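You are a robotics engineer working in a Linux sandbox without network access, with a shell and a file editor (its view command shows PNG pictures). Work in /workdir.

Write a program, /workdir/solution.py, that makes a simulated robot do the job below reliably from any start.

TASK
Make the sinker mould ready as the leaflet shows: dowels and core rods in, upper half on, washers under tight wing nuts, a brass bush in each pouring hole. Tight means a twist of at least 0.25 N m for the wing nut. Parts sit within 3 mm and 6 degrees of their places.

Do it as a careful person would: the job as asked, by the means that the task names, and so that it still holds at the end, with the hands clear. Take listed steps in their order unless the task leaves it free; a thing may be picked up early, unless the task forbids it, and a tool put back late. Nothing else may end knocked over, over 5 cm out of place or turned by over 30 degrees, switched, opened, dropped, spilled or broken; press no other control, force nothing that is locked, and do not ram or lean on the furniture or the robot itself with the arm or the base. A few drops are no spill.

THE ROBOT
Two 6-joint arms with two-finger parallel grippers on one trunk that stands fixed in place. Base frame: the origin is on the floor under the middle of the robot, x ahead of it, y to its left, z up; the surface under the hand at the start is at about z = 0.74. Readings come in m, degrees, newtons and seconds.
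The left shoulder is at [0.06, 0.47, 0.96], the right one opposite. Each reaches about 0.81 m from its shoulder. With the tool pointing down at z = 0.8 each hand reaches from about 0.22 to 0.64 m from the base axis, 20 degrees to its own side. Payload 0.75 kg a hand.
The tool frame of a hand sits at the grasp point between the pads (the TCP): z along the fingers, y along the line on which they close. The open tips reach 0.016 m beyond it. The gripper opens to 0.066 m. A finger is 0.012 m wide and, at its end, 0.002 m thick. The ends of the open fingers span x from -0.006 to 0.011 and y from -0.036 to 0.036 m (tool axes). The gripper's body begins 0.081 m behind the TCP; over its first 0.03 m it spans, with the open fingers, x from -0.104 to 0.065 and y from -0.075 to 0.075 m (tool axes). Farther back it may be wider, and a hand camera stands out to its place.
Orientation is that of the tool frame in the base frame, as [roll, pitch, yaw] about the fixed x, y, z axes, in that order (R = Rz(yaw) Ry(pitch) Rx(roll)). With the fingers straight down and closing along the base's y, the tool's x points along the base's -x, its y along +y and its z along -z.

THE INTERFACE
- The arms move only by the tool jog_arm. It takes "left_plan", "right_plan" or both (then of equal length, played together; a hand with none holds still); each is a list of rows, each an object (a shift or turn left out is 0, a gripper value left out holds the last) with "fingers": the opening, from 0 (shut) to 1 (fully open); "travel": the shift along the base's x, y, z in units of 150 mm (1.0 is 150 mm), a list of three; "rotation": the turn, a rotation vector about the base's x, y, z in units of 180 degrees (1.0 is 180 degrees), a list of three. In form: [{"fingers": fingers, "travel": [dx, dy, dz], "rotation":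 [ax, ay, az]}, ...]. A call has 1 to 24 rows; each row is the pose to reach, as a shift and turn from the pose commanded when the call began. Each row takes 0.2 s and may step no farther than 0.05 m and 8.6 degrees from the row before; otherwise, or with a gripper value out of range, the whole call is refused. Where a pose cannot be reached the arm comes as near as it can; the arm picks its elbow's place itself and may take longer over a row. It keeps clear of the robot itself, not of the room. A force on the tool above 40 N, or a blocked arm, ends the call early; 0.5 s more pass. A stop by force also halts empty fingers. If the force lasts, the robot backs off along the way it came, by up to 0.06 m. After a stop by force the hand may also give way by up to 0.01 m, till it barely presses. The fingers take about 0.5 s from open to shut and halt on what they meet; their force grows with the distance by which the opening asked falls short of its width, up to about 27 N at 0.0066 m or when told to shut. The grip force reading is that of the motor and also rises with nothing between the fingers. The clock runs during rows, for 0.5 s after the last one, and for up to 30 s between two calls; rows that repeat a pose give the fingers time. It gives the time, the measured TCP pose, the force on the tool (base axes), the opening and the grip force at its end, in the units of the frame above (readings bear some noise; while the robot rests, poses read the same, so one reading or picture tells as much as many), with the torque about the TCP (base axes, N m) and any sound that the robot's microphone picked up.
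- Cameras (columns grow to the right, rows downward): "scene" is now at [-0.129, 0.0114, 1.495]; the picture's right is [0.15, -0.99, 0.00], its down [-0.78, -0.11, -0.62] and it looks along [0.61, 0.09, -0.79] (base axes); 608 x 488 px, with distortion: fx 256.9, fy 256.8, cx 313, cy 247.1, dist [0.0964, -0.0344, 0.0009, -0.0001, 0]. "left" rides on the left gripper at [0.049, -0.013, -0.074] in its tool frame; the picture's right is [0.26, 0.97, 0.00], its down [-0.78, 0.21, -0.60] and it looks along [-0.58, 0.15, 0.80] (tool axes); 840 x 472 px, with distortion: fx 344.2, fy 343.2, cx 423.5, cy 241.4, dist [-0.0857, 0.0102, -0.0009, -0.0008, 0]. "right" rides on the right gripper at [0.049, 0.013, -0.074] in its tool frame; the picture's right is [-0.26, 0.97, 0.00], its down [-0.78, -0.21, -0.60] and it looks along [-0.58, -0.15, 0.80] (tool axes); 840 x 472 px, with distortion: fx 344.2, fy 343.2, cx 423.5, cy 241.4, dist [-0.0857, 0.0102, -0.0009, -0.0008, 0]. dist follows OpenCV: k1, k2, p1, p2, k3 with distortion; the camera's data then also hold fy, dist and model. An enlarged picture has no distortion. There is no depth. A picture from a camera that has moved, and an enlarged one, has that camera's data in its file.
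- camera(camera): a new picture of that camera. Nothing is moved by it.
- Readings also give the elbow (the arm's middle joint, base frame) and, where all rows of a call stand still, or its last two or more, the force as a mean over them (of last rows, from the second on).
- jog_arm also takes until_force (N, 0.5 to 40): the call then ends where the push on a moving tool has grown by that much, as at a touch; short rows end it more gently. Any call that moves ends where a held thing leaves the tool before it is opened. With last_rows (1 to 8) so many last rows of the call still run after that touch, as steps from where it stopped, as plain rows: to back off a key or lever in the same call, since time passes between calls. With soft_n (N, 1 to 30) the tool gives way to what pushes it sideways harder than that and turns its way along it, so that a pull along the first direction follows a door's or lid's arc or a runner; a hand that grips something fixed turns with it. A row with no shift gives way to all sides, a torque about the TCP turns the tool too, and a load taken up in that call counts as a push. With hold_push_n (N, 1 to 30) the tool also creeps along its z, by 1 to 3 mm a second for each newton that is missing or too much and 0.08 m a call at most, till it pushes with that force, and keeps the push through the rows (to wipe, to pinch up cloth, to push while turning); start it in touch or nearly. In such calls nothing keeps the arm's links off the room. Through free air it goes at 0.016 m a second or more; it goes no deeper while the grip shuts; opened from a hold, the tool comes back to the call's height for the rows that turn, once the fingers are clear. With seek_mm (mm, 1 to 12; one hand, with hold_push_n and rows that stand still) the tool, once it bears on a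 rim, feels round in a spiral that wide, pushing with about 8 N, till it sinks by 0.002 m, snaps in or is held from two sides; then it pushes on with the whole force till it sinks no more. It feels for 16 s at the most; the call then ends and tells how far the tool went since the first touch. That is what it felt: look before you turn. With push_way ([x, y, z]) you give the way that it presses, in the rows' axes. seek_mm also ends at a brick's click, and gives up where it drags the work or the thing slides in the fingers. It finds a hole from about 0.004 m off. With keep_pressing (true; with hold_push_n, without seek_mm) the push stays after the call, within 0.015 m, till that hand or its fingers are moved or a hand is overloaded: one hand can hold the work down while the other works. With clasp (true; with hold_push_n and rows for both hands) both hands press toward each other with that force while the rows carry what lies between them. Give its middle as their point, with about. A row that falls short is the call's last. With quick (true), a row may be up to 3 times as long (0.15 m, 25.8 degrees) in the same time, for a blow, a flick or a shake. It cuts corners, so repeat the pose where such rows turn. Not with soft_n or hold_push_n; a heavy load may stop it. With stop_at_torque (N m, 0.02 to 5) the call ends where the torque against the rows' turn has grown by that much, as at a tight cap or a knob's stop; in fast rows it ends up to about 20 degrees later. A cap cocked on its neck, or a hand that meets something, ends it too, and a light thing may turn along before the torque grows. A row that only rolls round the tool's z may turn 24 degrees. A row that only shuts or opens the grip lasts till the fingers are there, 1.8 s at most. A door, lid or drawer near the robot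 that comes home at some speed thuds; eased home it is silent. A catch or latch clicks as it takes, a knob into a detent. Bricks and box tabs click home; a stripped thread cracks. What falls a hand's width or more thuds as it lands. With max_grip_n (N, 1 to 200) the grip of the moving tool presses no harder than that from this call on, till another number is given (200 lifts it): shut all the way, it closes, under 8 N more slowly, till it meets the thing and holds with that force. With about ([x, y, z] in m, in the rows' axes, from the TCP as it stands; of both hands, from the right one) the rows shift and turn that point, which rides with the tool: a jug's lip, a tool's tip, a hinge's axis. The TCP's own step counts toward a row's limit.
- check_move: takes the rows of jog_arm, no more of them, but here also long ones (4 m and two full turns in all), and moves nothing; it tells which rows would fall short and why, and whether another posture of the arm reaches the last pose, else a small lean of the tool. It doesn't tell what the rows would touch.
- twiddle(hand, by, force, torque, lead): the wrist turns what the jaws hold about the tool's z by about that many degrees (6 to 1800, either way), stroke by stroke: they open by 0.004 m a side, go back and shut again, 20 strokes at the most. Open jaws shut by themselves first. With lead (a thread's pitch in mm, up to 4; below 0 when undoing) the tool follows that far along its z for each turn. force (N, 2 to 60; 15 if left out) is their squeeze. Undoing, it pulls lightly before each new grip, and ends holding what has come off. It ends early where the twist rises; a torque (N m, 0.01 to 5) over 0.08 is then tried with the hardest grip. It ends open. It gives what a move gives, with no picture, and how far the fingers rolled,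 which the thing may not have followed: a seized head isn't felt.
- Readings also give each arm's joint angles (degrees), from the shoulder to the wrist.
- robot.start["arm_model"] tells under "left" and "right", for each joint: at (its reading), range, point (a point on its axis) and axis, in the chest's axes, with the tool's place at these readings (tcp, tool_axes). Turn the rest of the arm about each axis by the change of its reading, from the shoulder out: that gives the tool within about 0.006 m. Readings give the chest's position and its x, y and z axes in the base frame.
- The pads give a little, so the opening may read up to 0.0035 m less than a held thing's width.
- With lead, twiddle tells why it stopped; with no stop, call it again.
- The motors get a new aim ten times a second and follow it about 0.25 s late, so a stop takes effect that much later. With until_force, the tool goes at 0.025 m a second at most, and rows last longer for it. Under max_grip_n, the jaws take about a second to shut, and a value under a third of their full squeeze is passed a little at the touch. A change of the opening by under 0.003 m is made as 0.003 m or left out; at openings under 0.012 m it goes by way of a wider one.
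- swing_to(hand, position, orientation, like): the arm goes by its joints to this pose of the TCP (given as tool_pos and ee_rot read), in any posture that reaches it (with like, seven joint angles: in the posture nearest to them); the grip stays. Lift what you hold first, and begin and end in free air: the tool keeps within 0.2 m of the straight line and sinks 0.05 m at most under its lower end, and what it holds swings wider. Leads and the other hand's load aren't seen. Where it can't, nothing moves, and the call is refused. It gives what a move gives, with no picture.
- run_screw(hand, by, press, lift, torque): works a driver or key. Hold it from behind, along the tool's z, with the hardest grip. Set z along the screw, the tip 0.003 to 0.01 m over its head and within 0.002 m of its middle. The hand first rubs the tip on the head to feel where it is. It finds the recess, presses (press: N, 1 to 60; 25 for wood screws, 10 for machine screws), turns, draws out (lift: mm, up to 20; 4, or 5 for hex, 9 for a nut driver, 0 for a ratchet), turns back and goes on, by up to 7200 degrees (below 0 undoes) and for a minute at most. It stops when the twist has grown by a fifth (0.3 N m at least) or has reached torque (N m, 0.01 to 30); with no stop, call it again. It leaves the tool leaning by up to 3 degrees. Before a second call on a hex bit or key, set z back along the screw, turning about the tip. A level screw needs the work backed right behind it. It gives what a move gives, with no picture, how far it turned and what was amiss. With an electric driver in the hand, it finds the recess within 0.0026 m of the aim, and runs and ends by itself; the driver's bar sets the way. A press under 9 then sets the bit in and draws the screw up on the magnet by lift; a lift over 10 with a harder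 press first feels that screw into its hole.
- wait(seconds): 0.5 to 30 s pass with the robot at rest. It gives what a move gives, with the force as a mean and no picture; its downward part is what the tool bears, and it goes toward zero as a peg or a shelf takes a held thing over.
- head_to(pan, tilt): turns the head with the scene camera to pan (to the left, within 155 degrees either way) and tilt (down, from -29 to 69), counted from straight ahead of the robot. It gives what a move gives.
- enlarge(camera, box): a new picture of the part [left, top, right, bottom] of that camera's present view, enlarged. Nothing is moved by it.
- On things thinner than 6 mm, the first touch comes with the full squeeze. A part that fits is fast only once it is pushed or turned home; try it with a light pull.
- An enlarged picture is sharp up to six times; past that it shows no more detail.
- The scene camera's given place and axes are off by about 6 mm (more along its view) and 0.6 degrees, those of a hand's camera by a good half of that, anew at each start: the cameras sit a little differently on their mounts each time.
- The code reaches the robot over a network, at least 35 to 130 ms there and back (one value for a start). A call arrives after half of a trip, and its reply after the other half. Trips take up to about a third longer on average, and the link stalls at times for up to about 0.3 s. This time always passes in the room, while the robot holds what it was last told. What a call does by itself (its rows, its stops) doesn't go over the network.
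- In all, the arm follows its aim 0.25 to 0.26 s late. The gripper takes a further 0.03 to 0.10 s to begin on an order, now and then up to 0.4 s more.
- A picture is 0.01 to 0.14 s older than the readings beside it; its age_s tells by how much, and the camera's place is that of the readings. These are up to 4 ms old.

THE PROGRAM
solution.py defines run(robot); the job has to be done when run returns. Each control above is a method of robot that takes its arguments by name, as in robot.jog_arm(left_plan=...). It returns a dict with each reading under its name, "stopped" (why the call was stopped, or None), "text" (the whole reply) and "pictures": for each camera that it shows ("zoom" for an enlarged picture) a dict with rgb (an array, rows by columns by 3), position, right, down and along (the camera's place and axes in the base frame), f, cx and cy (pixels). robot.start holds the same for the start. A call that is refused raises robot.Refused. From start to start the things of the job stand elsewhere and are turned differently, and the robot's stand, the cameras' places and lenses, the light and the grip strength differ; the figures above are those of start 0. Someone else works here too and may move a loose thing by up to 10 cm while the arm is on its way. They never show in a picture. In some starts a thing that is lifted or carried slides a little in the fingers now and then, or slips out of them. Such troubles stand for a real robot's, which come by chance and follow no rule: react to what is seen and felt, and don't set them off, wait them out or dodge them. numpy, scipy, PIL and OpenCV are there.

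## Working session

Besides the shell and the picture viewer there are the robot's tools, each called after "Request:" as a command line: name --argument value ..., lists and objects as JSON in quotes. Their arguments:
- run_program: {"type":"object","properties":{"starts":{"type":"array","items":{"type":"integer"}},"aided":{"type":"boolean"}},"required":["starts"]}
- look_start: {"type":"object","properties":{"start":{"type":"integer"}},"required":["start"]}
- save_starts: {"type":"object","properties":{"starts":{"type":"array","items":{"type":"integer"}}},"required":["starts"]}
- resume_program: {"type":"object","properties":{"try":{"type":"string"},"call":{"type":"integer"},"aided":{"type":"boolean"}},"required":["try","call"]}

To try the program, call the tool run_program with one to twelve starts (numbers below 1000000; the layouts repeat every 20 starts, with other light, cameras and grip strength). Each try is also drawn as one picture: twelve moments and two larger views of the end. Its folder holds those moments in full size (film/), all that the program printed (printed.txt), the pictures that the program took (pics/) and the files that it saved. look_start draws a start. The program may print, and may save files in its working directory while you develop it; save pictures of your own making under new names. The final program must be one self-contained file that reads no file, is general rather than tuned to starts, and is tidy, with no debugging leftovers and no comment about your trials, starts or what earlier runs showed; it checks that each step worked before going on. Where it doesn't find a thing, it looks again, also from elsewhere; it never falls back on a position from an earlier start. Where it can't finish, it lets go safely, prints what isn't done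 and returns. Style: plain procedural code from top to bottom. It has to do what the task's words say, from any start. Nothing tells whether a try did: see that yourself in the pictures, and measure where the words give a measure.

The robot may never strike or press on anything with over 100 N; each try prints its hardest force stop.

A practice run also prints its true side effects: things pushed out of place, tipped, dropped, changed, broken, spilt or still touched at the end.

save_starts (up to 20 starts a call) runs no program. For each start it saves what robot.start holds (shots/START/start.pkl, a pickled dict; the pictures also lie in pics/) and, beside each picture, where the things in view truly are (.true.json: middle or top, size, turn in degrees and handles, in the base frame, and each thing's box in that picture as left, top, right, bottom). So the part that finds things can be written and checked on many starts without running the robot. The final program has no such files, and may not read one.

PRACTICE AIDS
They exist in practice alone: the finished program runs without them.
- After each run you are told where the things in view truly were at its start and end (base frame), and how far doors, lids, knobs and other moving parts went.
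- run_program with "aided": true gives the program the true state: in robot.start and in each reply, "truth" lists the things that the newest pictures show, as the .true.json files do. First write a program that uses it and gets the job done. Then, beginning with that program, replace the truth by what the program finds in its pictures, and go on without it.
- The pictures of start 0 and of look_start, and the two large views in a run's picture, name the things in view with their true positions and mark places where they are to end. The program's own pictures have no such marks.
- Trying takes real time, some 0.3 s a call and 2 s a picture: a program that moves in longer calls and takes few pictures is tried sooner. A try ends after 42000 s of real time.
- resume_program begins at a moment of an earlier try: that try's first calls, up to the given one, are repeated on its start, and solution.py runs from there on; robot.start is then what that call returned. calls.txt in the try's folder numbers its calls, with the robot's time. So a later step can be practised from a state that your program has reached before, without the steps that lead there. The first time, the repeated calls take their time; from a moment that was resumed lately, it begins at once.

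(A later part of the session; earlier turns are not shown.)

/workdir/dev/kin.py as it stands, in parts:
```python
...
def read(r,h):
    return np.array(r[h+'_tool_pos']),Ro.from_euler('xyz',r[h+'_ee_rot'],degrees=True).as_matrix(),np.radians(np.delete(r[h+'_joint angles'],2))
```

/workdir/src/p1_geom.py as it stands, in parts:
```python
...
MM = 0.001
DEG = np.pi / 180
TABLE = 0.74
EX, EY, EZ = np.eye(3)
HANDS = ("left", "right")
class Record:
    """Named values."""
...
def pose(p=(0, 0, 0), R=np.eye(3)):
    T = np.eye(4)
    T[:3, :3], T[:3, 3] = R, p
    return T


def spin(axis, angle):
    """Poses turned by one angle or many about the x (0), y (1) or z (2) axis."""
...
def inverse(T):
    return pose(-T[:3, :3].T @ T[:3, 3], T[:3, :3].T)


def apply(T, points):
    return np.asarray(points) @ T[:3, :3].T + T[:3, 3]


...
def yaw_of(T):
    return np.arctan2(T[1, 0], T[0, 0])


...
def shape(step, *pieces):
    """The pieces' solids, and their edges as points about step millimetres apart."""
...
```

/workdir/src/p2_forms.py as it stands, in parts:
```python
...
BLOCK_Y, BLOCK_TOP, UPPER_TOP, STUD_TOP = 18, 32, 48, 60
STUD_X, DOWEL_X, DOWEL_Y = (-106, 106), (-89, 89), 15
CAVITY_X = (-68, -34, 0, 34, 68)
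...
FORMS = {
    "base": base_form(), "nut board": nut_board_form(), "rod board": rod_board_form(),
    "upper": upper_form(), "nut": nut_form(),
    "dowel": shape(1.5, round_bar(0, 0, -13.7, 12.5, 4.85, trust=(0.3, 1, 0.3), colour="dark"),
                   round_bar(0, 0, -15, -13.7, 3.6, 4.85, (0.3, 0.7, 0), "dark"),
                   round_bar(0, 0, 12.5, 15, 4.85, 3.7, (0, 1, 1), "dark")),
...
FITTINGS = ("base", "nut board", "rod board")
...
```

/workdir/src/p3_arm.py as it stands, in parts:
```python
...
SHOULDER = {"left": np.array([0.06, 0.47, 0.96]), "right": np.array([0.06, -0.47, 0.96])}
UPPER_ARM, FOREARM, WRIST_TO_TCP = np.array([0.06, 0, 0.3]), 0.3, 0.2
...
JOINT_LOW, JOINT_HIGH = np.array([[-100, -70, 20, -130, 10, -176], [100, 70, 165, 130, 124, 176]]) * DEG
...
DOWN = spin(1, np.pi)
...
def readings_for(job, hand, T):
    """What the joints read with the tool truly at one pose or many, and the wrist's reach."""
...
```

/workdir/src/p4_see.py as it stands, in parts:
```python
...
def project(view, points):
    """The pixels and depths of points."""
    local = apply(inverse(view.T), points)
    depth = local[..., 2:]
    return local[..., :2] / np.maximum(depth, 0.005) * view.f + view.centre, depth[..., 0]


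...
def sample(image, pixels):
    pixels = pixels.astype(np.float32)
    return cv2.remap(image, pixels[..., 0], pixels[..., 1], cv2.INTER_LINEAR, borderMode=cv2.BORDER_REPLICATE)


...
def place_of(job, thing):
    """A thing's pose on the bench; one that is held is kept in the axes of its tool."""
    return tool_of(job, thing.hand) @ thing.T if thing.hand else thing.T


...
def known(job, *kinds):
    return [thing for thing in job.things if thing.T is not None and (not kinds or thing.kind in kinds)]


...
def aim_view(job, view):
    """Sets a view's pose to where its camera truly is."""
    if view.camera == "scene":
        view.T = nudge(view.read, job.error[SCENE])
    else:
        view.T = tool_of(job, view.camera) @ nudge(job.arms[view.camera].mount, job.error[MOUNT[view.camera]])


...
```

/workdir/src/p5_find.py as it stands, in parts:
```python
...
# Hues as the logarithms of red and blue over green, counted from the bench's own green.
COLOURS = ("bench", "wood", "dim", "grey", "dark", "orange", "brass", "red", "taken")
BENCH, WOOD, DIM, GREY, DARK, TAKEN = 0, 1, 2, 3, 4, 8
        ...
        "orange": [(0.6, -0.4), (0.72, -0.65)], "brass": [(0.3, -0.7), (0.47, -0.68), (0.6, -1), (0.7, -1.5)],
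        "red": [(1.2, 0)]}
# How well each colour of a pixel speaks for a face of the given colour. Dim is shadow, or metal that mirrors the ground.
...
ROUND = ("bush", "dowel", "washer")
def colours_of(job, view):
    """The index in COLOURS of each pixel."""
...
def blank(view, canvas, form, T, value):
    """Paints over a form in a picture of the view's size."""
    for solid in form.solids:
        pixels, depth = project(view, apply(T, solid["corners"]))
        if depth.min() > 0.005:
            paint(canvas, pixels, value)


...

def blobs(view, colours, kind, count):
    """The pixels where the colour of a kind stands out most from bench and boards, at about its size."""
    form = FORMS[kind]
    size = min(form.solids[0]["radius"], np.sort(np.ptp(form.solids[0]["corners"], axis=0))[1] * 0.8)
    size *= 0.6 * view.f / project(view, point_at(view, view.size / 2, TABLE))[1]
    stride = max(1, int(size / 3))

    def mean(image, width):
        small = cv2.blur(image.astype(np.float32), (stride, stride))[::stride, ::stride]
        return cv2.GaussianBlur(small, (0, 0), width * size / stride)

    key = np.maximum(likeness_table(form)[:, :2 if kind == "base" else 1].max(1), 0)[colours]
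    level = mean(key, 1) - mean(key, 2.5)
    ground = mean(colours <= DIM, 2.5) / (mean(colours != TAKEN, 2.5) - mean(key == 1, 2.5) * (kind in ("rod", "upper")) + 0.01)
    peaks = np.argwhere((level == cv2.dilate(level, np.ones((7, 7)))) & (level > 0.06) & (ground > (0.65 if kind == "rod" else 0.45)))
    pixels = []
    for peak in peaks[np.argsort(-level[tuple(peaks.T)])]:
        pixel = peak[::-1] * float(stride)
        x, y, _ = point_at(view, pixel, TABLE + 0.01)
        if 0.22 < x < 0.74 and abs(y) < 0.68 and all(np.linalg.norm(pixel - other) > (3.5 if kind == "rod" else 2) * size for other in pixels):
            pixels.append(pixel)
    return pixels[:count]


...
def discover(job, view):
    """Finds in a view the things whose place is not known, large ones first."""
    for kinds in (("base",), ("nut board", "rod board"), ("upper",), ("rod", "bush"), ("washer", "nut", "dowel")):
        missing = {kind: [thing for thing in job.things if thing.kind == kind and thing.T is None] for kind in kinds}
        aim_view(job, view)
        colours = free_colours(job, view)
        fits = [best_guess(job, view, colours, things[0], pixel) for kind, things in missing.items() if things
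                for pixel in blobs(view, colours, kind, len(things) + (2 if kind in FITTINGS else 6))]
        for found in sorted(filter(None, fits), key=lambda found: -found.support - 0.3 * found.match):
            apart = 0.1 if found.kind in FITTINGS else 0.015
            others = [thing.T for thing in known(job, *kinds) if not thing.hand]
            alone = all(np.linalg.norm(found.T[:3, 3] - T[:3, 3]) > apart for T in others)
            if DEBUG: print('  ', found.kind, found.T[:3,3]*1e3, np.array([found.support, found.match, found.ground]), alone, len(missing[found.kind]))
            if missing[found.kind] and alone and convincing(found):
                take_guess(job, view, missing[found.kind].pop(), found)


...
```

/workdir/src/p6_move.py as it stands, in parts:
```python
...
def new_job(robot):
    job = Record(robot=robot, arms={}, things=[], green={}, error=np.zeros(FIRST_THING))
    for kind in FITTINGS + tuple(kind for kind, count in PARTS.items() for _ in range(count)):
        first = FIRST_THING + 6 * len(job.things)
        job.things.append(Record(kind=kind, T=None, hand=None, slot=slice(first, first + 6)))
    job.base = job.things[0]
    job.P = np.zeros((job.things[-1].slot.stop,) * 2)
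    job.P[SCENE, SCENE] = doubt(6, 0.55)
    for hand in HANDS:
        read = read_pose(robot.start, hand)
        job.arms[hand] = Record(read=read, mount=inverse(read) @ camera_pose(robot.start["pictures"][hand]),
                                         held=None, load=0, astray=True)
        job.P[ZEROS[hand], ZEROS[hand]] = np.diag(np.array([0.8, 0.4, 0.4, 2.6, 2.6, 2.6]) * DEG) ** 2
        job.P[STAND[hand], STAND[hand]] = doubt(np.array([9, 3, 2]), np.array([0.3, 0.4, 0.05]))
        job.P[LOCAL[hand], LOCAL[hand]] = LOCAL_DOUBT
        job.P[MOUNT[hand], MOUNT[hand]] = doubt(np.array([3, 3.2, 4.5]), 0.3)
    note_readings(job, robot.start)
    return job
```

```bash
cd /workdir; cat > src/p6_plan.py <<'E'


# ---------------------------------------------------------------- room and grips

CELL, MAP_CORNER, MAP_SIZE = 2 * MM, np.array([0.1, -0.8]), np.array([400, 826])
MAP_POINTS = np.stack(np.meshgrid(*[np.arange(n) * CELL for n in MAP_SIZE], indexing="ij"), -1) + MAP_CORNER
FULL_OPENING = 66 * MM
TIP = np.array([3.1, 0, 16.7]) * MM
WORKING_REACH = 0.592
SET_DOWN_COST = 5


def cells_of(points):
    x, y = (np.clip(((points[..., i] - MAP_CORNER[i]) / CELL + 0.5).astype(int), 0, MAP_SIZE[i] - 1) for i in (0, 1))
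    return x * MAP_SIZE[1] + y


def disc(radius):
    return cv2.getStructuringElement(cv2.MORPH_ELLIPSE, (2 * radius + 1, 2 * radius + 1))


def front_edge(job, view):
    """How far ahead the bench begins."""
    aim_view(job, view)
    rows = MAP_POINTS[55:200, 160:640:8]
    green = sample(colours_of(job, view), project(view, np.dstack([rows, 0 * rows[..., 0] + TABLE]))[0].round()) == BENCH
    return rows[np.argmax(green.mean(1) > 0.4), 0, 0]


def chart_clutter(job, view):
    """Maps the height of whatever large stands on the bench and is no part of the job, taken to be as deep as high."""
    colours = colours_of(job, view)
    foreign = ((colours == WOOD) | (colours > DIM)).astype(np.uint8)
    job.front = front_edge(job, view)
    for thing in known(job):
        blank(view, foreign, FORMS[thing.kind], place_of(job, thing), 0)
    foreign = cv2.morphologyEx(cv2.morphologyEx(foreign, cv2.MORPH_CLOSE, disc(1)), cv2.MORPH_OPEN, disc(12))
    points = MAP_POINTS[::2, ::2]
    covered, heights = points[..., 0] > job.front + 0.01, np.full(points.shape[:2], TABLE, np.float32)
    for level in np.arange(0, 0.7, 0.014):
        covered &= sample(foreign, project(view, np.dstack([points, 0 * heights + TABLE + level]))[0].round()) > 0
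        heights += covered * 0.55 * 0.014
    job.clutter = cv2.resize(heights, tuple(MAP_SIZE[::-1]), interpolation=cv2.INTER_NEAREST)
    job.clutter[MAP_POINTS[..., 0] < job.front] = TABLE - 2 * MM


def relief(job, things):
    """The height of the clutter and of the given things over each cell."""
    heights = job.clutter.copy()
    for thing in things:
        for solid in FORMS[thing.kind].solids:
            corners = apply(thing.T, solid["corners"])[:, :2] - MAP_CORNER
            window = tuple(slice(max(0, int(a / CELL)), int(b / CELL) + 2) for a, b in zip(corners.min(0), corners.max(0)))
            normals = solid["normals"] @ thing.T[:3, :3].T
            room = solid["offsets"] + normals @ thing.T[:3, 3] - MAP_POINTS[window] @ normals[:, :2].T
            room += 0.6 * MM * np.linalg.norm(normals[:, :2], axis=1)
            up = normals[:, 2] > -1e-6
            top = (room[..., up] / np.maximum(normals[up, 2], 1e-6)).min(-1)
            bottom = (room[..., ~up] / normals[~up, 2]).max(-1)
            heights[window] = np.maximum(heights[window], np.where(top > bottom, top, 0))
    return heights


def room_of(job, *besides):
    """The relief of all that is not held, as it is and widened for finger tips, fingers and the gripper's body."""
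    heights = relief(job, [thing for thing in known(job) if not thing.hand and thing not in besides])
    return Record(plain=heights, **{name: cv2.dilate(heights, disc(radius)).ravel()
                                    for name, radius in (("tips", 1), ("fingers", 2), ("body", 5))})


def hand_points(opening):
    """Points on the finger tips, on the rest of the fingers and on the gripper's body, in the tool's axes."""
    def slices(levels, count):
        return np.array([(x, side * (opening / MM / 2 + y), z) for z in levels for side in (-1, 1)
                         for x in np.linspace(-1.75 - 0.38 * (16.7 - z), 8.1 + 0.26 * (16.7 - z), count)
                         for y in (0.1 * (16.7 - z), 1.7 + 0.41 * (16.7 - z))]) * MM

    body = [(x, y, z) for x, z in ((-17, -72), (19, -72), (-25, -100), (30, -100)) for y in range(-78, 79, 26)]
    body += [(x, y, z) for x, z in ((55, -71), (66, -82), (36, -85), (-104, -95), (-114, -120), (-84, -105), (-40, -87))
             for y in (-21, 0, 21)]
    body += [(x, y, -190) for x in (-40, 40) for y in (-40, 40)]
    return slices((16.7, 12, 7, 1), 3), slices((-6, -15, -25, -36, -48), 4), np.array(body) * MM


def headroom(heights, T, points):
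    """How far the lowest of some points, carried by each of the poses T, stays over a relief."""
    moved = points.astype(np.float32) @ T[:, :3, :3].astype(np.float32).transpose(0, 2, 1) + T[:, None, :3, 3].astype(np.float32)
    return (moved[..., 2] - heights[cells_of(moved)]).min(1)


def crowding(room, T, opening, width):
    """What it costs to have the open hand at the poses T; infinite where it would touch something."""
    tips, fingers, body = hand_points(opening)
    tips = np.vstack([tips, hand_points(width)[0][:24]])
    cost = np.zeros(len(T))
    for heights, points, least, ample in ((room.body, body, 3, 12), (room.tips, tips, -0.5, 1.5), (room.fingers, fingers, 0, 3)):
        free = np.flatnonzero(cost < np.inf)
        space = headroom(heights, T[free], points) / MM
        cost[free] += np.where(space < least, np.inf, 2 * np.clip((ample - space) / (ample - least), 0, 1))
    free = np.flatnonzero(cost < np.inf)
    cost[free] += 1.5 * (headroom(room.fingers, T[free], tips) < -MM) + 0.3 * (headroom(room.body, T[free], tips) < -MM)
    return cost


def strain(job, hand, T):
    """What the arm's posture costs with the tool at the poses T; infinite where it is out of reach."""
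    q, reach = readings_for(job, hand, T)
    spare = np.minimum(q - JOINT_LOW, JOINT_HIGH - q)
    cost = (np.maximum(reach - 0.54, 0) / 0.035) ** 2 + (np.arccos(np.clip(-T[:, 2, 2], -1, 1)) / (32 * DEG)) ** 2
    cost += (T[:, 2, 1] / 0.2) ** 2 + (np.maximum(35 * DEG - spare[:, 4], 0) / (20 * DEG)) ** 2 + 0.1 * np.abs(q[:, 5])
    return np.where((reach < WORKING_REACH) & (spare > 6 * DEG).all(1), cost, np.inf)


def grips_across(height, heading, width, bite, widest=180):
    """Tool poses in a part's axes that pinch it at a height on its axis, the tips bite millimetres past that point."""
    leans = np.arange(-widest, widest + (widest < 180), 5) * DEG
    poses = pose(height * MM * EZ) @ spin(2, heading * DEG) @ spin(1, leans) @ DOWN @ pose(bite * MM * EZ - TIP)
    return [Record(T=T, width=width * MM, lean=lean, opening=min(FULL_OPENING, (width + 10) * MM))
            for T, lean in zip(poses, leans)]


GRIPS = {"dowel": grips_across(9, 0, 9.7, 1.5), "rod": grips_across(-27, 0, 12.2, 2.5),
         "bush": grips_across(4, 0, 21.6, 2.5), "washer": grips_across(0, 0, 21.8, 0.7, 35),
         "upper": grips_across(2.5, 0, 52, 1.5, 30) + grips_across(2.5, 180, 52, 1.5, 30),
         "nut": grips_across(-5.3, 0, 15.3, 1.5, 35) + grips_across(4.5, 90, 38.4, 3)}
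# The turns about its axis that leave a part as it was.
ALIKE = {kind: spin(2, np.arange(0, 360, step) * DEG)
         for kind, step in dict(dowel=10, bush=10, washer=10, rod=90, nut=180, upper=360).items()}
# A rod's handle that is pinched a little askew rolls square in the fingers.
ASKEW = spin(2, np.add.outer(np.arange(0, 360, 90), [0, -10, 10, -20, 20]).ravel() * DEG)


def grip_costs(job, room, kind, places, turns=None):
    """For each place of a part, each hand and each grip: the cost of its best turn, and the part's pose so turned."""
    grips, turns = GRIPS[kind], ALIKE[kind] if turns is None else turns
    parts = np.array(places)[:, None] @ turns
    costs = np.full((len(places), 2, len(grips), len(turns)), np.inf)
    for g, grip in enumerate(grips):
        upward = parts[:, :, 2, :3] @ grip.T[:3, :3]
        place, turned = np.nonzero((upward[..., 2] < -np.cos(58 * DEG)) & (np.abs(upward[..., 1]) < np.sin(24 * DEG)))
        T = parts[place, turned] @ grip.T
        cost = np.array([strain(job, hand, T) for hand in HANDS])
        some = np.flatnonzero(cost.min(0) < np.inf)
        if len(some):
            cost[:, some] += crowding(room, T[some], grip.opening, grip.width)
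        costs[place, :, g, turned] = cost.T
    return costs.min(-1), parts[np.arange(len(places))[:, None, None], costs.argmin(-1)]


def parking_places(job, room, kind, barred=None):
    """Poses in which a part can be set down on flat free ground, clear of the barred cells."""
    form, places, dice = FORMS[kind], [], np.random.default_rng(len(job.log))
    high = cv2.dilate(room.plain if barred is None else room.plain + barred, disc(5)).ravel()
    low = cv2.erode(room.plain, disc(2)).ravel()
    spots = MAP_POINTS[::5, ::5].reshape(-1, 2)
    far = np.array([np.linalg.norm(spots - SHOULDER[hand][:2], axis=1) for hand in HANDS])
    spots = spots[np.argsort(far.max(0) + dice.uniform(0, 0.25, len(spots)) + (far.min(0) > 0.6) + (spots[:, 0] < job.front))]
    for rest in dict(rod=(90,), bush=(0, 90)).get(kind, (0,)):
        yaws = [0] if kind in ROUND and not rest else np.arange(0, 180 if kind == "nut" else 360, 15 if kind == "nut" else 30)
        for yaw in yaws:
            T = spin(2, yaw * DEG) @ spin(0, rest * DEG)
            steps = [np.linspace(a, b, int((b - a) / (6 * MM)) + 2) for a, b in zip(form.corners.min(0), form.corners.max(0))]
            foot = np.unique(apply(T, np.stack(np.meshgrid(*steps), -1).reshape(-1, 3))[:, :2].round(4), axis=0)
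            cells = cells_of(spots[:1500, None] + foot)
            floor = low[cells].min(1)
            flat = np.flatnonzero((high[cells].max(1) < floor + MM) & (np.abs(floor - TABLE - 6 * MM) < 7 * MM))
            flat = np.r_[flat[:12], dice.permutation(flat[12:])[:12]] if len(yaws) > 1 else flat[:400:3]
            places += [pose([*spots[i], floor[i] - apply(T, form.corners)[:, 2].min()]) @ T for i in flat]
    return places


def onward_costs(job, room, kind, goals, stops=(), seated=False):
    """For each hand and grip, the cost of getting a held part to a goal by way of the stops, and where it goes next."""
    costs, poses = grip_costs(job, room, kind, list(goals) + list(stops))
    if seated and kind == "nut":
        costs[:len(goals), :, [abs(grip.lean) > 0 or grip.width > 0.02 for grip in GRIPS[kind]]] = np.inf
    left = np.where(np.arange(len(costs)) < len(goals), 0, np.inf)
    for _ in range(4 if len(stops) else 0):
        onward = (costs + left[:, None, None]).min(0)
        left = np.minimum(left, (costs + onward).min((1, 2)) + SET_DOWN_COST)
    total = costs + left[:, None, None]
    best = total.argmin(0)
    return Record(cost=total.min(0), last=best < len(goals), T=np.take_along_axis(poses, best[None, ..., None, None], 0)[0])


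def best_move(job, thing, onward, hands=HANDS):
    """The hand and grip with which a part is best picked up."""
    costs, poses = grip_costs(job, room_of(job, thing), thing.kind, [thing.T], ASKEW if thing.kind == "rod" else None)
    total = costs[0] + onward.cost + np.array([[0 if hand in hands else np.inf] for hand in HANDS])
    at = np.unravel_index(total.argmin(), total.shape)
    return Record(thing=thing, cost=total[at], hand=HANDS[at[0]], grip=GRIPS[thing.kind][at[1]], onward=onward,
                  turn=inverse(thing.T) @ poses[0][at], goal=onward.T[at], last=onward.last[at])


def plan_move(job, things, goals, seated=True):
    """The first move of the cheapest way to bring one of the parts to one of the goals."""
    kind, room = things[0].kind, room_of(job, *(things if len(things) == 1 else ()))
    stops = []
    while True:
        onward = onward_costs(job, room, kind, goals, stops, seated)
        move = min((best_move(job, thing, onward) for thing in things), key=lambda move: move.cost)
        if stops or move.cost < SET_DOWN_COST + 3:
            return move
        stops = parking_places(job, room, kind)
        if not stops:
            return move


# ---------------------------------------------------------------- bringing the mould within reach

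DRAG_X = 103 * MM
TRAIL = 0.27


def on_base(states, x, y):
    """Where a point of the base (metres) lies for states given as x, y and yaw."""
    c, s = np.cos(states[..., 2]), np.sin(states[..., 2])
    return np.stack([states[..., 0] + c * x - s * y, states[..., 1] + s * x + c * y], -1)


def awkwardness(states):
    """How hard the mould is to work on: above all, a hand has to stand upright over each stud."""
    def far(hand, x):
        return np.linalg.norm(on_base(states, x * MM, BLOCK_Y * MM) - SHOULDER[hand][:2], axis=-1)

    cost = sum((np.maximum(np.minimum(far("left", x), far("right", x)) - 0.55, 0) / 0.012) ** 2 for x in STUD_X)
    cost += sum((np.maximum(far("left", x) - 0.57, 0) / 0.06) ** 2 for x in CAVITY_X[::2])
    return cost + sum((np.maximum(far("right", x) - 0.57, 0) / 0.08) ** 2 for x in (DOWEL_X[0], 0, 0, DOWEL_X[1]))


def drag_grip(T, end, lean, flip):
    """The tool's pose with the fingers on the sides of the base's block, at one of its ends."""
    return T @ pose([end * DRAG_X, BLOCK_Y * MM, 17 * MM]) @ spin(1, lean) @ spin(2, flip) @ DOWN @ pose(-TIP)


def plate_outline(states):
    x, y = np.linspace(-0.13, 0.13, 14), np.linspace(-0.055, 0.055, 7)
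    return on_base(states[..., None, :], np.r_[x, x, 0 * y - 0.13, 0 * y + 0.13], np.r_[0 * x - 0.055, 0 * x + 0.055, y, y])


def free_distance(heights):
    return cv2.distanceTransform((np.abs(heights - TABLE) < MM).astype(np.uint8), cv2.DIST_L2, 3).ravel() * CELL


def plan_drags(job):
    """The strokes that bring the base, drawn like a trailer by one end or the other, to a better place."""
    others = [thing for thing in known(job) if thing is not job.base]
    fixed = free_distance(relief(job, [thing for thing in others if thing.kind in FITTINGS]))
    loose = free_distance(relief(job, others))
    start = np.r_[job.base.T[:2, 3], yaw_of(job.base.T)]
    least = min(7 * MM, fixed[cells_of(plate_outline(start))].min())
    room = room_of(job)
    ways = np.c_[np.cos(np.arange(24) * np.pi / 12), np.sin(np.arange(24) * np.pi / 12)]
    beam, best = [(0, start, [])], (awkwardness(start), [])
    for depth in range(6):
        ahead = []
        for spent, state, strokes in beam:
            for end in (-1, 1):
                T = pose([*state[:2], TABLE]) @ spin(2, state[2])
                holds = [(hand, lean, flip) for hand in HANDS for lean in np.arange(-30, 31, 10) * DEG for flip in (0, np.pi)]
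                tools = np.array([drag_grip(T, end, lean, flip) for _, lean, flip in holds])
                effort = np.r_[strain(job, "left", tools[:14]), strain(job, "right", tools[14:])]
                effort += crowding(room, tools, FULL_OPENING, FULL_OPENING) if not depth else 0
                if effort.min() == np.inf:
                    continue
                hand, lean, flip = holds[effort.argmin()]
                wrist = apply(inverse(T) @ tools[effort.argmin()], -WRIST_TO_TCP * EZ)
                held, yaw = on_base(state, end * DRAG_X, BLOCK_Y * MM), np.full(len(ways), state[2])
                cost, trace = spent + 0.8 + 0.1 * effort.min() + 0 * yaw, []
                for step in range(1, 17):
                    yaw = yaw + end * 0.01 * (np.cos(yaw) * ways[:, 1] - np.sin(yaw) * ways[:, 0]) / TRAIL
                    states = np.c_[on_base(np.c_[held + 0.01 * step * ways, yaw], -end * DRAG_X, -BLOCK_Y * MM), yaw]
                    cells = cells_of(plate_outline(states))
                    reach = np.linalg.norm(on_base(states, *wrist[:2]) - SHOULDER[hand][:2], axis=1)
                    cost = cost + np.where((fixed[cells].min(1) < least) | (reach > WORKING_REACH), np.inf, 0.02)
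                    cost += 0.4 * (loose[cells].min(1) < least)
                    trace.append(states)
                    for i in np.flatnonzero(cost < np.inf) if step > 1 else ():
                        stroke = (hand, end, lean, flip, 0.01 * step * ways[i], trace, i, step)
                        ahead.append((cost[i], states[i], strokes + [stroke]))
        if not ahead:
            break
        states = np.array([state for _, state, _ in ahead])
        worth = np.array([spent for spent, _, _ in ahead]) + awkwardness(states)
        order = np.argsort(worth)
        best = min(best, (worth[order[0]], ahead[order[0]][2]), key=lambda way: way[0])
        unlike = np.unique(np.round(states[order] / [0.02, 0.02, 0.12]), axis=0, return_index=True)[1]
        beam = [ahead[i] for i in order[np.sort(unlike)[:60]]]
    return [Record(hand=hand, end=end, lean=lean, flip=flip, shift=shift, states=np.array(trace)[:step, i])
            for hand, end, lean, flip, shift, trace, i, step in best[1]]


def seats_of(kind):
    """Where the parts of a kind belong, in the base's axes."""
    places = {"dowel": [(x, BLOCK_Y + DOWEL_Y, BLOCK_TOP) for x in DOWEL_X],
              "rod": [(x, 4.5, BLOCK_TOP) for x in CAVITY_X],
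              "upper": [(0, BLOCK_Y, UPPER_TOP - 8)],
              "washer": [(x, BLOCK_Y, UPPER_TOP + 2) for x in STUD_X],
              "nut": [(x, BLOCK_Y, UPPER_TOP + 14) for x in STUD_X],
              "bush": [(x, BLOCK_Y, UPPER_TOP + 3.4) for x in CAVITY_X]}[kind]
    return [pose(np.array(place) * MM) @ spin(0, -np.pi / 2 * (kind == "rod")) for place in places]
E
git mv 2>/dev/null; mv src/p6_move.py src/p7_move.py; sed -i '/^FULL_OPENING/d' src/p7_move.py; sed -i 's/green={}, /green={}, log=[], front=0.22, /' src/p7_move.py
python3 - <<'E'
s=open('src/p5_find.py').read()
s=s.replace('"brass", "red", "taken")','"brass", "gaudy", "taken")').replace('"red": [(1.2, 0)]','"gaudy": [(1.2, 0), (-0.4, 0.7)]')
s=s.replace("if 0.22 < x < 0.74","if job.front - 0.005 < x < 0.74").replace("def blobs(view,","def blobs(job, view,").replace("in blobs(view,","in blobs(job, view,")
s=s.replace("len(things) + (2 if kind in FITTINGS else 6))]","len(things) + (2 if kind in FITTINGS else 7))]")
open('src/p5_find.py','w').write(s)
E
```

```text
(no output)
```

```bash
cd /workdir; ls -la; ls src dev data; wc -l src/*.py
```

```text
total 628
drwxr-xr-x  9 agent agent   4096 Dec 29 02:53 .
drwxr-xr-x 22 root  root    4096 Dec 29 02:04 ..
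drwxr-xr-x 22 agent agent   4096 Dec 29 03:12 data
drwxr-xr-x  2 agent agent   4096 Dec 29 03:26 dev
-rw-r--r--  1 agent agent 544335 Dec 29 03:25 m.png
drwxr-xr-x  2 agent agent   4096 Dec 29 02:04 pics
drwxr-xr-x 47 agent agent   4096 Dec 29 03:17 runs
drwxr-xr-x 26 agent agent   4096 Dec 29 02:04 shots
-rw-r--r--  1 agent agent    545 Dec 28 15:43 show_true.py
-rw-r--r--  1 agent agent  52209 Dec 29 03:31 solution.py
drwxr-xr-x  2 agent agent   4096 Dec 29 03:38 src
drwxr-xr-x  3 agent agent   4096 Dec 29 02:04 start0
data:
s0
s1
s10
s11
s15
s18
s22
s24
s25
s26
s27
s28
s3
s32
s33
s34
s36
s37
s39
s9

dev:
aid.py
all.sh
an1.py
an2.py
an3.py
an4.py
an5.py
ba.py
ba2.py
ba_all.sh
col.py
col2.py
crops.py
dims.json
dims.py
e0.py
e1.py
e2.py
e3.py
e4.py
e5.py
exp1.py
exp2.py
exp3.py
exp4.py
exp5.py
fing.json
fing.py
grip.py
kerr.py
kfit.py
kin.py
logwrap.py
mk.sh
mount.pkl
nutfit.py
nuts.py
nuts0.pkl
p_geom.py
replay.py
sag.py
t1.py
t2.py
tri.py
util.py

src:
p1_geom.py
p2_forms.py
p3_arm.py
p4_see.py
p5_find.py
p6_plan.py
p7_move.py
  165 src/p1_geom.py
   82 src/p2_forms.py
  119 src/p3_arm.py
  292 src/p4_see.py
  272 src/p5_find.py
  301 src/p6_plan.py
  103 src/p7_move.py
 1334 total
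```

```bash
cd /workdir; cat src/p1_geom.py src/p2_forms.py
```

```text
"""Makes the sinker mould ready.

Everything on the bench is a wire model that is laid on the edges in the pictures. One Kalman filter holds
the places of the things together with the errors of the cameras and of the arms' readings. Each part is
taken to its seat by the cheapest chain of grips, and is set down on the way where it has to be turned up
or passed to the other hand.
"""
import cv2
import numpy as np
from scipy.spatial.transform import Rotation

MM = 0.001
DEG = np.pi / 180
TABLE = 0.74
EX, EY, EZ = np.eye(3)
HANDS = ("left", "right")


class Record:
    """Named values."""

    def __init__(self, **values):
        vars(self).update(values)


class Trouble(Exception):
    """A step did not go as it should."""


# ---------------------------------------------------------------- poses

def unit(v):
    return v / np.maximum(np.linalg.norm(v, axis=-1, keepdims=True), 1e-12)


def turn(vector):
    return cv2.Rodrigues(np.asarray(vector, float))[0]


def turn_of(R):
    return Rotation.from_matrix(R).as_rotvec()


def pose(p=(0, 0, 0), R=np.eye(3)):
    T = np.eye(4)
    T[:3, :3], T[:3, 3] = R, p
    return T


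def spin(axis, angle):
    """Poses turned by one angle or many about the x (0), y (1) or z (2) axis."""
    T = np.zeros(np.shape(angle) + (4, 4))
    i, j = (axis + 1) % 3, (axis + 2) % 3
    T[..., i, i] = T[..., j, j] = np.cos(angle)
    T[..., j, i], T[..., i, j] = np.sin(angle), -np.sin(angle)
    T[..., axis, axis] = T[..., 3, 3] = 1
    return T


def inverse(T):
    return pose(-T[:3, :3].T @ T[:3, 3], T[:3, :3].T)


def apply(T, points):
    return np.asarray(points) @ T[:3, :3].T + T[:3, 3]


def nudge(T, d):
    """T shifted by d[:3] and turned about its own origin by d[3:], both in the outer axes."""
    return pose(T[:3, 3] + d[:3], turn(d[3:]) @ T[:3, :3])


def gap(A, B):
    """The nudge that takes B to A."""
    return np.r_[A[:3, 3] - B[:3, 3], turn_of(A[:3, :3] @ B[:3, :3].T)]


def lever(start, end):
    """Restates a nudge about the point start as one about the point end."""
    M = np.eye(6)
    M[:3, 3:] = np.cross(np.eye(3), end - start).T
    return M


def both(R):
    """Restates a nudge given in the axes R in the outer axes."""
    return np.kron(np.eye(2), R)


def raised(T, height):
    return pose(EZ * height) @ T


def yaw_of(T):
    return np.arctan2(T[1, 0], T[0, 0])


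def angle_between(a, b):
    return np.arccos(np.clip(a @ b, -1, 1))


def doubt(shift, angle):
    """The covariance of a nudge from its deviations in millimetres and degrees, one for all axes or one each."""
    return np.diag(np.r_[np.ones(3) * shift * MM, np.ones(3) * angle * DEG] ** 2)


# ---------------------------------------------------------------- wire models (millimetres)

def loft(lo, hi, smooth=False, trust=(1, 1, 1), colour=None):
    """A convex solid between two polygons; trust weighs its lower, side and upper edges."""
    lo, hi = np.array(lo, float) * MM, np.array(hi, float) * MM
    middle = (lo + hi).mean(0) / 2
    lo2, hi2 = np.roll(lo, -1, 0), np.roll(hi, -1, 0)
    normals = np.vstack([np.cross(hi2 - lo, hi - lo2), np.cross(lo, lo2).sum(0), np.cross(hi, hi2).sum(0)])
    anchors = np.vstack([(lo + lo2 + hi + hi2) / 4, lo.mean(0), hi.mean(0)])
    normals = unit(normals) * np.sign((normals * (anchors - middle)).sum(1, keepdims=True))
    edges = []
    for i in range(len(lo)):
        edges += [(lo[i], lo2[i], normals[i], normals[-2], True, trust[0]),
                  (lo[i], hi[i], normals[i], normals[(i - 1) % len(lo)], not smooth, trust[1]),
                  (hi[i], hi2[i], normals[i], normals[-1], True, trust[2])]
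    corners = np.vstack([lo, hi])
    return dict(edges=edges, corners=corners, normals=normals, offsets=(normals * anchors).sum(1), colour=colour,
                middle=middle, radius=np.linalg.norm(corners - middle, axis=1).max())


def box(x0, x1, y0, y1, z0, z1, trust=(1, 1, 1), colour=None):
    plan = [(x0, y0), (x1, y0), (x1, y1), (x0, y1)]
    return loft([(x, y, z0) for x, y in plan], [(x, y, z1) for x, y in plan], False, trust, colour)


def oval(x, y, z, rx, ry=None, count=24):
    a = np.arange(count) * 2 * np.pi / count
    grow = 2 / (1 + np.cos(np.pi / count))
    return np.c_[x + grow * rx * np.cos(a), y + grow * (ry or rx) * np.sin(a), np.full(count, z)]


def round_bar(x, y, z0, z1, r0, r1=None, trust=(1, 1, 1), colour=None):
    return loft(oval(x, y, z0, r0), oval(x, y, z1, r1 or r0), True, trust, colour)


def mark(points, normal=EZ, trust=1, closed=True):
    """A line drawn on a face, such as the rim of a hole."""
    points = np.array(points, float) * MM
    ends = zip(points, np.roll(points, -1, 0) if closed else points[1:])
    return dict(edges=[(a, b, normal, normal, True, trust) for a, b in ends])


def shape(step, *pieces):
    """The pieces' solids, and their edges as points about step millimetres apart."""
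    rows = []
    for piece in pieces:
        for a, b, n1, n2, sharp, trust in piece["edges"]:
            length = np.linalg.norm(b - a)
            count = int(length / (step * MM) + 0.63) or 1
            rows += [(a + (b - a) * (i + 0.5) / count, (b - a) / length, n1, n2, sharp,
                      trust * min(1, length / count / (step * MM)) ** 0.5) for i in range(count) if trust]
    names = ("point", "tangent", "n1", "n2", "sharp", "trust")
    form = Record(**{name: np.array(column) for name, column in zip(names, zip(*rows))})
    form.solids = [piece for piece in pieces if "corners" in piece]
    form.corners = np.vstack([solid["corners"] for solid in form.solids])
    form.middle = (form.corners.min(0) + form.corners.max(0)) / 2
    form.radius = np.linalg.norm(form.corners - form.middle, axis=1).max()
    return form


# The mould base has its origin under the middle of its plate, x along the row of cavities and the ledge at -y.
BLOCK_Y, BLOCK_TOP, UPPER_TOP, STUD_TOP = 18, 32, 48, 60
STUD_X, DOWEL_X, DOWEL_Y = (-106, 106), (-89, 89), 15
CAVITY_X = (-68, -34, 0, 34, 68)
BOARD_TOP = 12


def base_form():
    y, z = BLOCK_Y, BLOCK_TOP
    pieces = [box(-130, 130, -55, 55, 0, 9.7, (0.05, 0.3, 0.5), "dark"),
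              box(-84, 84, -45, y - 26, 9.7, 25, (0.1, 0.3, 0.3), "dark"),
              box(-120, 120, y - 26, y + 26, 9.7, z, (0.3, 1, 1), "grey"),
              box(-84, 84, -45, -41.5, 25, 28, (0, 0.3, 0.3))]
    for i, x in enumerate(CAVITY_X):
        pieces.append(mark(oval(x, y, z, 6.5 + 0.74 * i, 9.7 + 1.1 * i), trust=0.7))
        pieces += [mark([(x + s, y + t * 16, z), (x + s, y + t * 25, z)], trust=0.5, closed=False)
                   for s in (-2.15, 2.15) for t in (-1, 1)]
    pieces += [round_bar(x, y, z, STUD_TOP - 0.5, 3.9, trust=(0.3, 0.7, 0.3)) for x in STUD_X]
    pieces += [mark(oval(x, y + DOWEL_Y, z, 5.1)) for x in DOWEL_X]
    pieces += [mark([(x, y - 26, 11), (x, y - 26, z - 1)], -EY, closed=False) for x in (-112, -100)]
    return shape(4, *pieces)


def upper_form():
    holes = [(x, 0, 5.2) for x in CAVITY_X] + [(x, 0, 4.7) for x in STUD_X] + [(x, DOWEL_Y, 5.3) for x in DOWEL_X]
    return shape(4, box(-120, 120, -26, 26, -8, 8, (0.3, 1, 1)), box(-120, 120, -26, 26, 7, 8, (0, 0, 0), "grey"),
                 box(-112, -100, -25.9, -17, 7, 8.05, (0, 0, 1), "red"),
                 *[mark(oval(x, y, 8, r)) for x, y, r in holes])


def nut_board_form():
    return shape(6, box(-130, 130, -110, 110, 0, BOARD_TOP, (0, 0.3, 1), "wood"),
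                 box(-45, 45, -25, 1, BOARD_TOP, 22, (0.2, 0.5, 0.7)),
                 *[mark(oval(x, -12, 22, 5.6), trust=1.5) for x in (-25, 25)],
                 *[round_bar(x, -65, BOARD_TOP, 16.6, 2.6, trust=(0, 0.3, 0.3)) for x in (30, 90)])


def rod_board_form():
    return shape(6, box(-130, 130, -110, 110, 0, BOARD_TOP, (0, 0.3, 1), "wood"),
                 box(-115, 115, 52, 78, BOARD_TOP, 22, (0.2, 0.5, 0.7)),
                 box(-115, 115, -15, -9, BOARD_TOP, 16.5, (0.1, 0.3, 0.3)),
                 *[mark(oval(46 * i, 65, 22, 5.6), trust=1.5) for i in range(-2, 3)])


def nut_form():
    wing = np.array([(7.5, 0, -8.9), (17.9, 0, -0.9), (19.2, 0, 5.2), (17.5, 0, 9.2), (11.1, 0, 9), (7, 0, 1.3)])
    return shape(1.3, round_bar(0, 0, -10, -0.6, 7.75, 7.55, colour="grey"),
                 *[loft(wing * [s, 1, 1] - 1.5 * EY, wing * [s, 1, 1] + 1.5 * EY, colour="grey") for s in (-1, 1)],
                 mark(oval(0, 0, -10, 4.4), -EZ, 0.7), mark(oval(0, 0, -0.6, 4.4), EZ, 0.7))


def finger_form(side):
    """One finger in the tool's axes with the jaws shut; only its tip is true enough to be fitted."""
    mirror = np.array([1, side, 1])
    tip = np.array([(-1.75, 0, 16.7), (8.1, 0, 16.7), (8.1, 1.7, 16.7), (-1.75, 1.7, 16.7)]) * mirror
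    waist = np.array([(-9.75, 2.2, -6.3), (12.85, 2.4, -6.3), (12.7, 11.7, -6.3), (-9.75, 11.7, -6.3)]) * mirror
    root = 2 * waist - tip
    heel = np.array([(-27, 7, -60), (21, 7, -60), (21, 38, -60), (-27, 38, -60)]) * mirror
    knuckle = [oval(8, -48, y, 18, count=12)[:, [0, 2, 1]] * mirror for y in (6, 28)]
    return shape(0.9, loft(waist, tip, True, (0, 1, 1)),
                 *[loft(*ends, trust=(0, 0, 0)) for ends in ((root, waist), (heel, root), knuckle)])


# A small part has its origin in its middle and z along its axis: up when it is seated, for a rod toward its tip.
FORMS = {
    "base": base_form(), "nut board": nut_board_form(), "rod board": rod_board_form(),
    "upper": upper_form(), "nut": nut_form(),
    "dowel": shape(1.5, round_bar(0, 0, -13.7, 12.5, 4.85, trust=(0.3, 1, 0.3), colour="dark"),
                   round_bar(0, 0, -15, -13.7, 3.6, 4.85, (0.3, 0.7, 0), "dark"),
                   round_bar(0, 0, 12.5, 15, 4.85, 3.7, (0, 1, 1), "dark")),
    "washer": shape(1.5, round_bar(0, 0, -2, 2, 10.9, colour="dark"),
                    mark(oval(0, 0, 2, 4.5), EZ, 0.5), mark(oval(0, 0, -2, 4.5), -EZ, 0.5)),
    "rod": shape(2.5, box(-6.1, 6.1, -6.1, 6.1, -44, -14.5, colour="orange"),
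                 round_bar(0, 0, -14.5, 43.5, 1.8, trust=(0.3, 1, 0.7), colour="dark")),
    "bush": shape(2, round_bar(0, 0, -3.4, 11.2, 10.8, colour="brass"),
                  round_bar(0, 0, -11, -3.4, 4.5, trust=(1, 1, 0.3), colour="brass")),
    "finger -": finger_form(-1), "finger +": finger_form(1),
}
FITTINGS = ("base", "nut board", "rod board")
PARTS = dict(dowel=2, rod=5, upper=1, washer=2, nut=2, bush=5)
```

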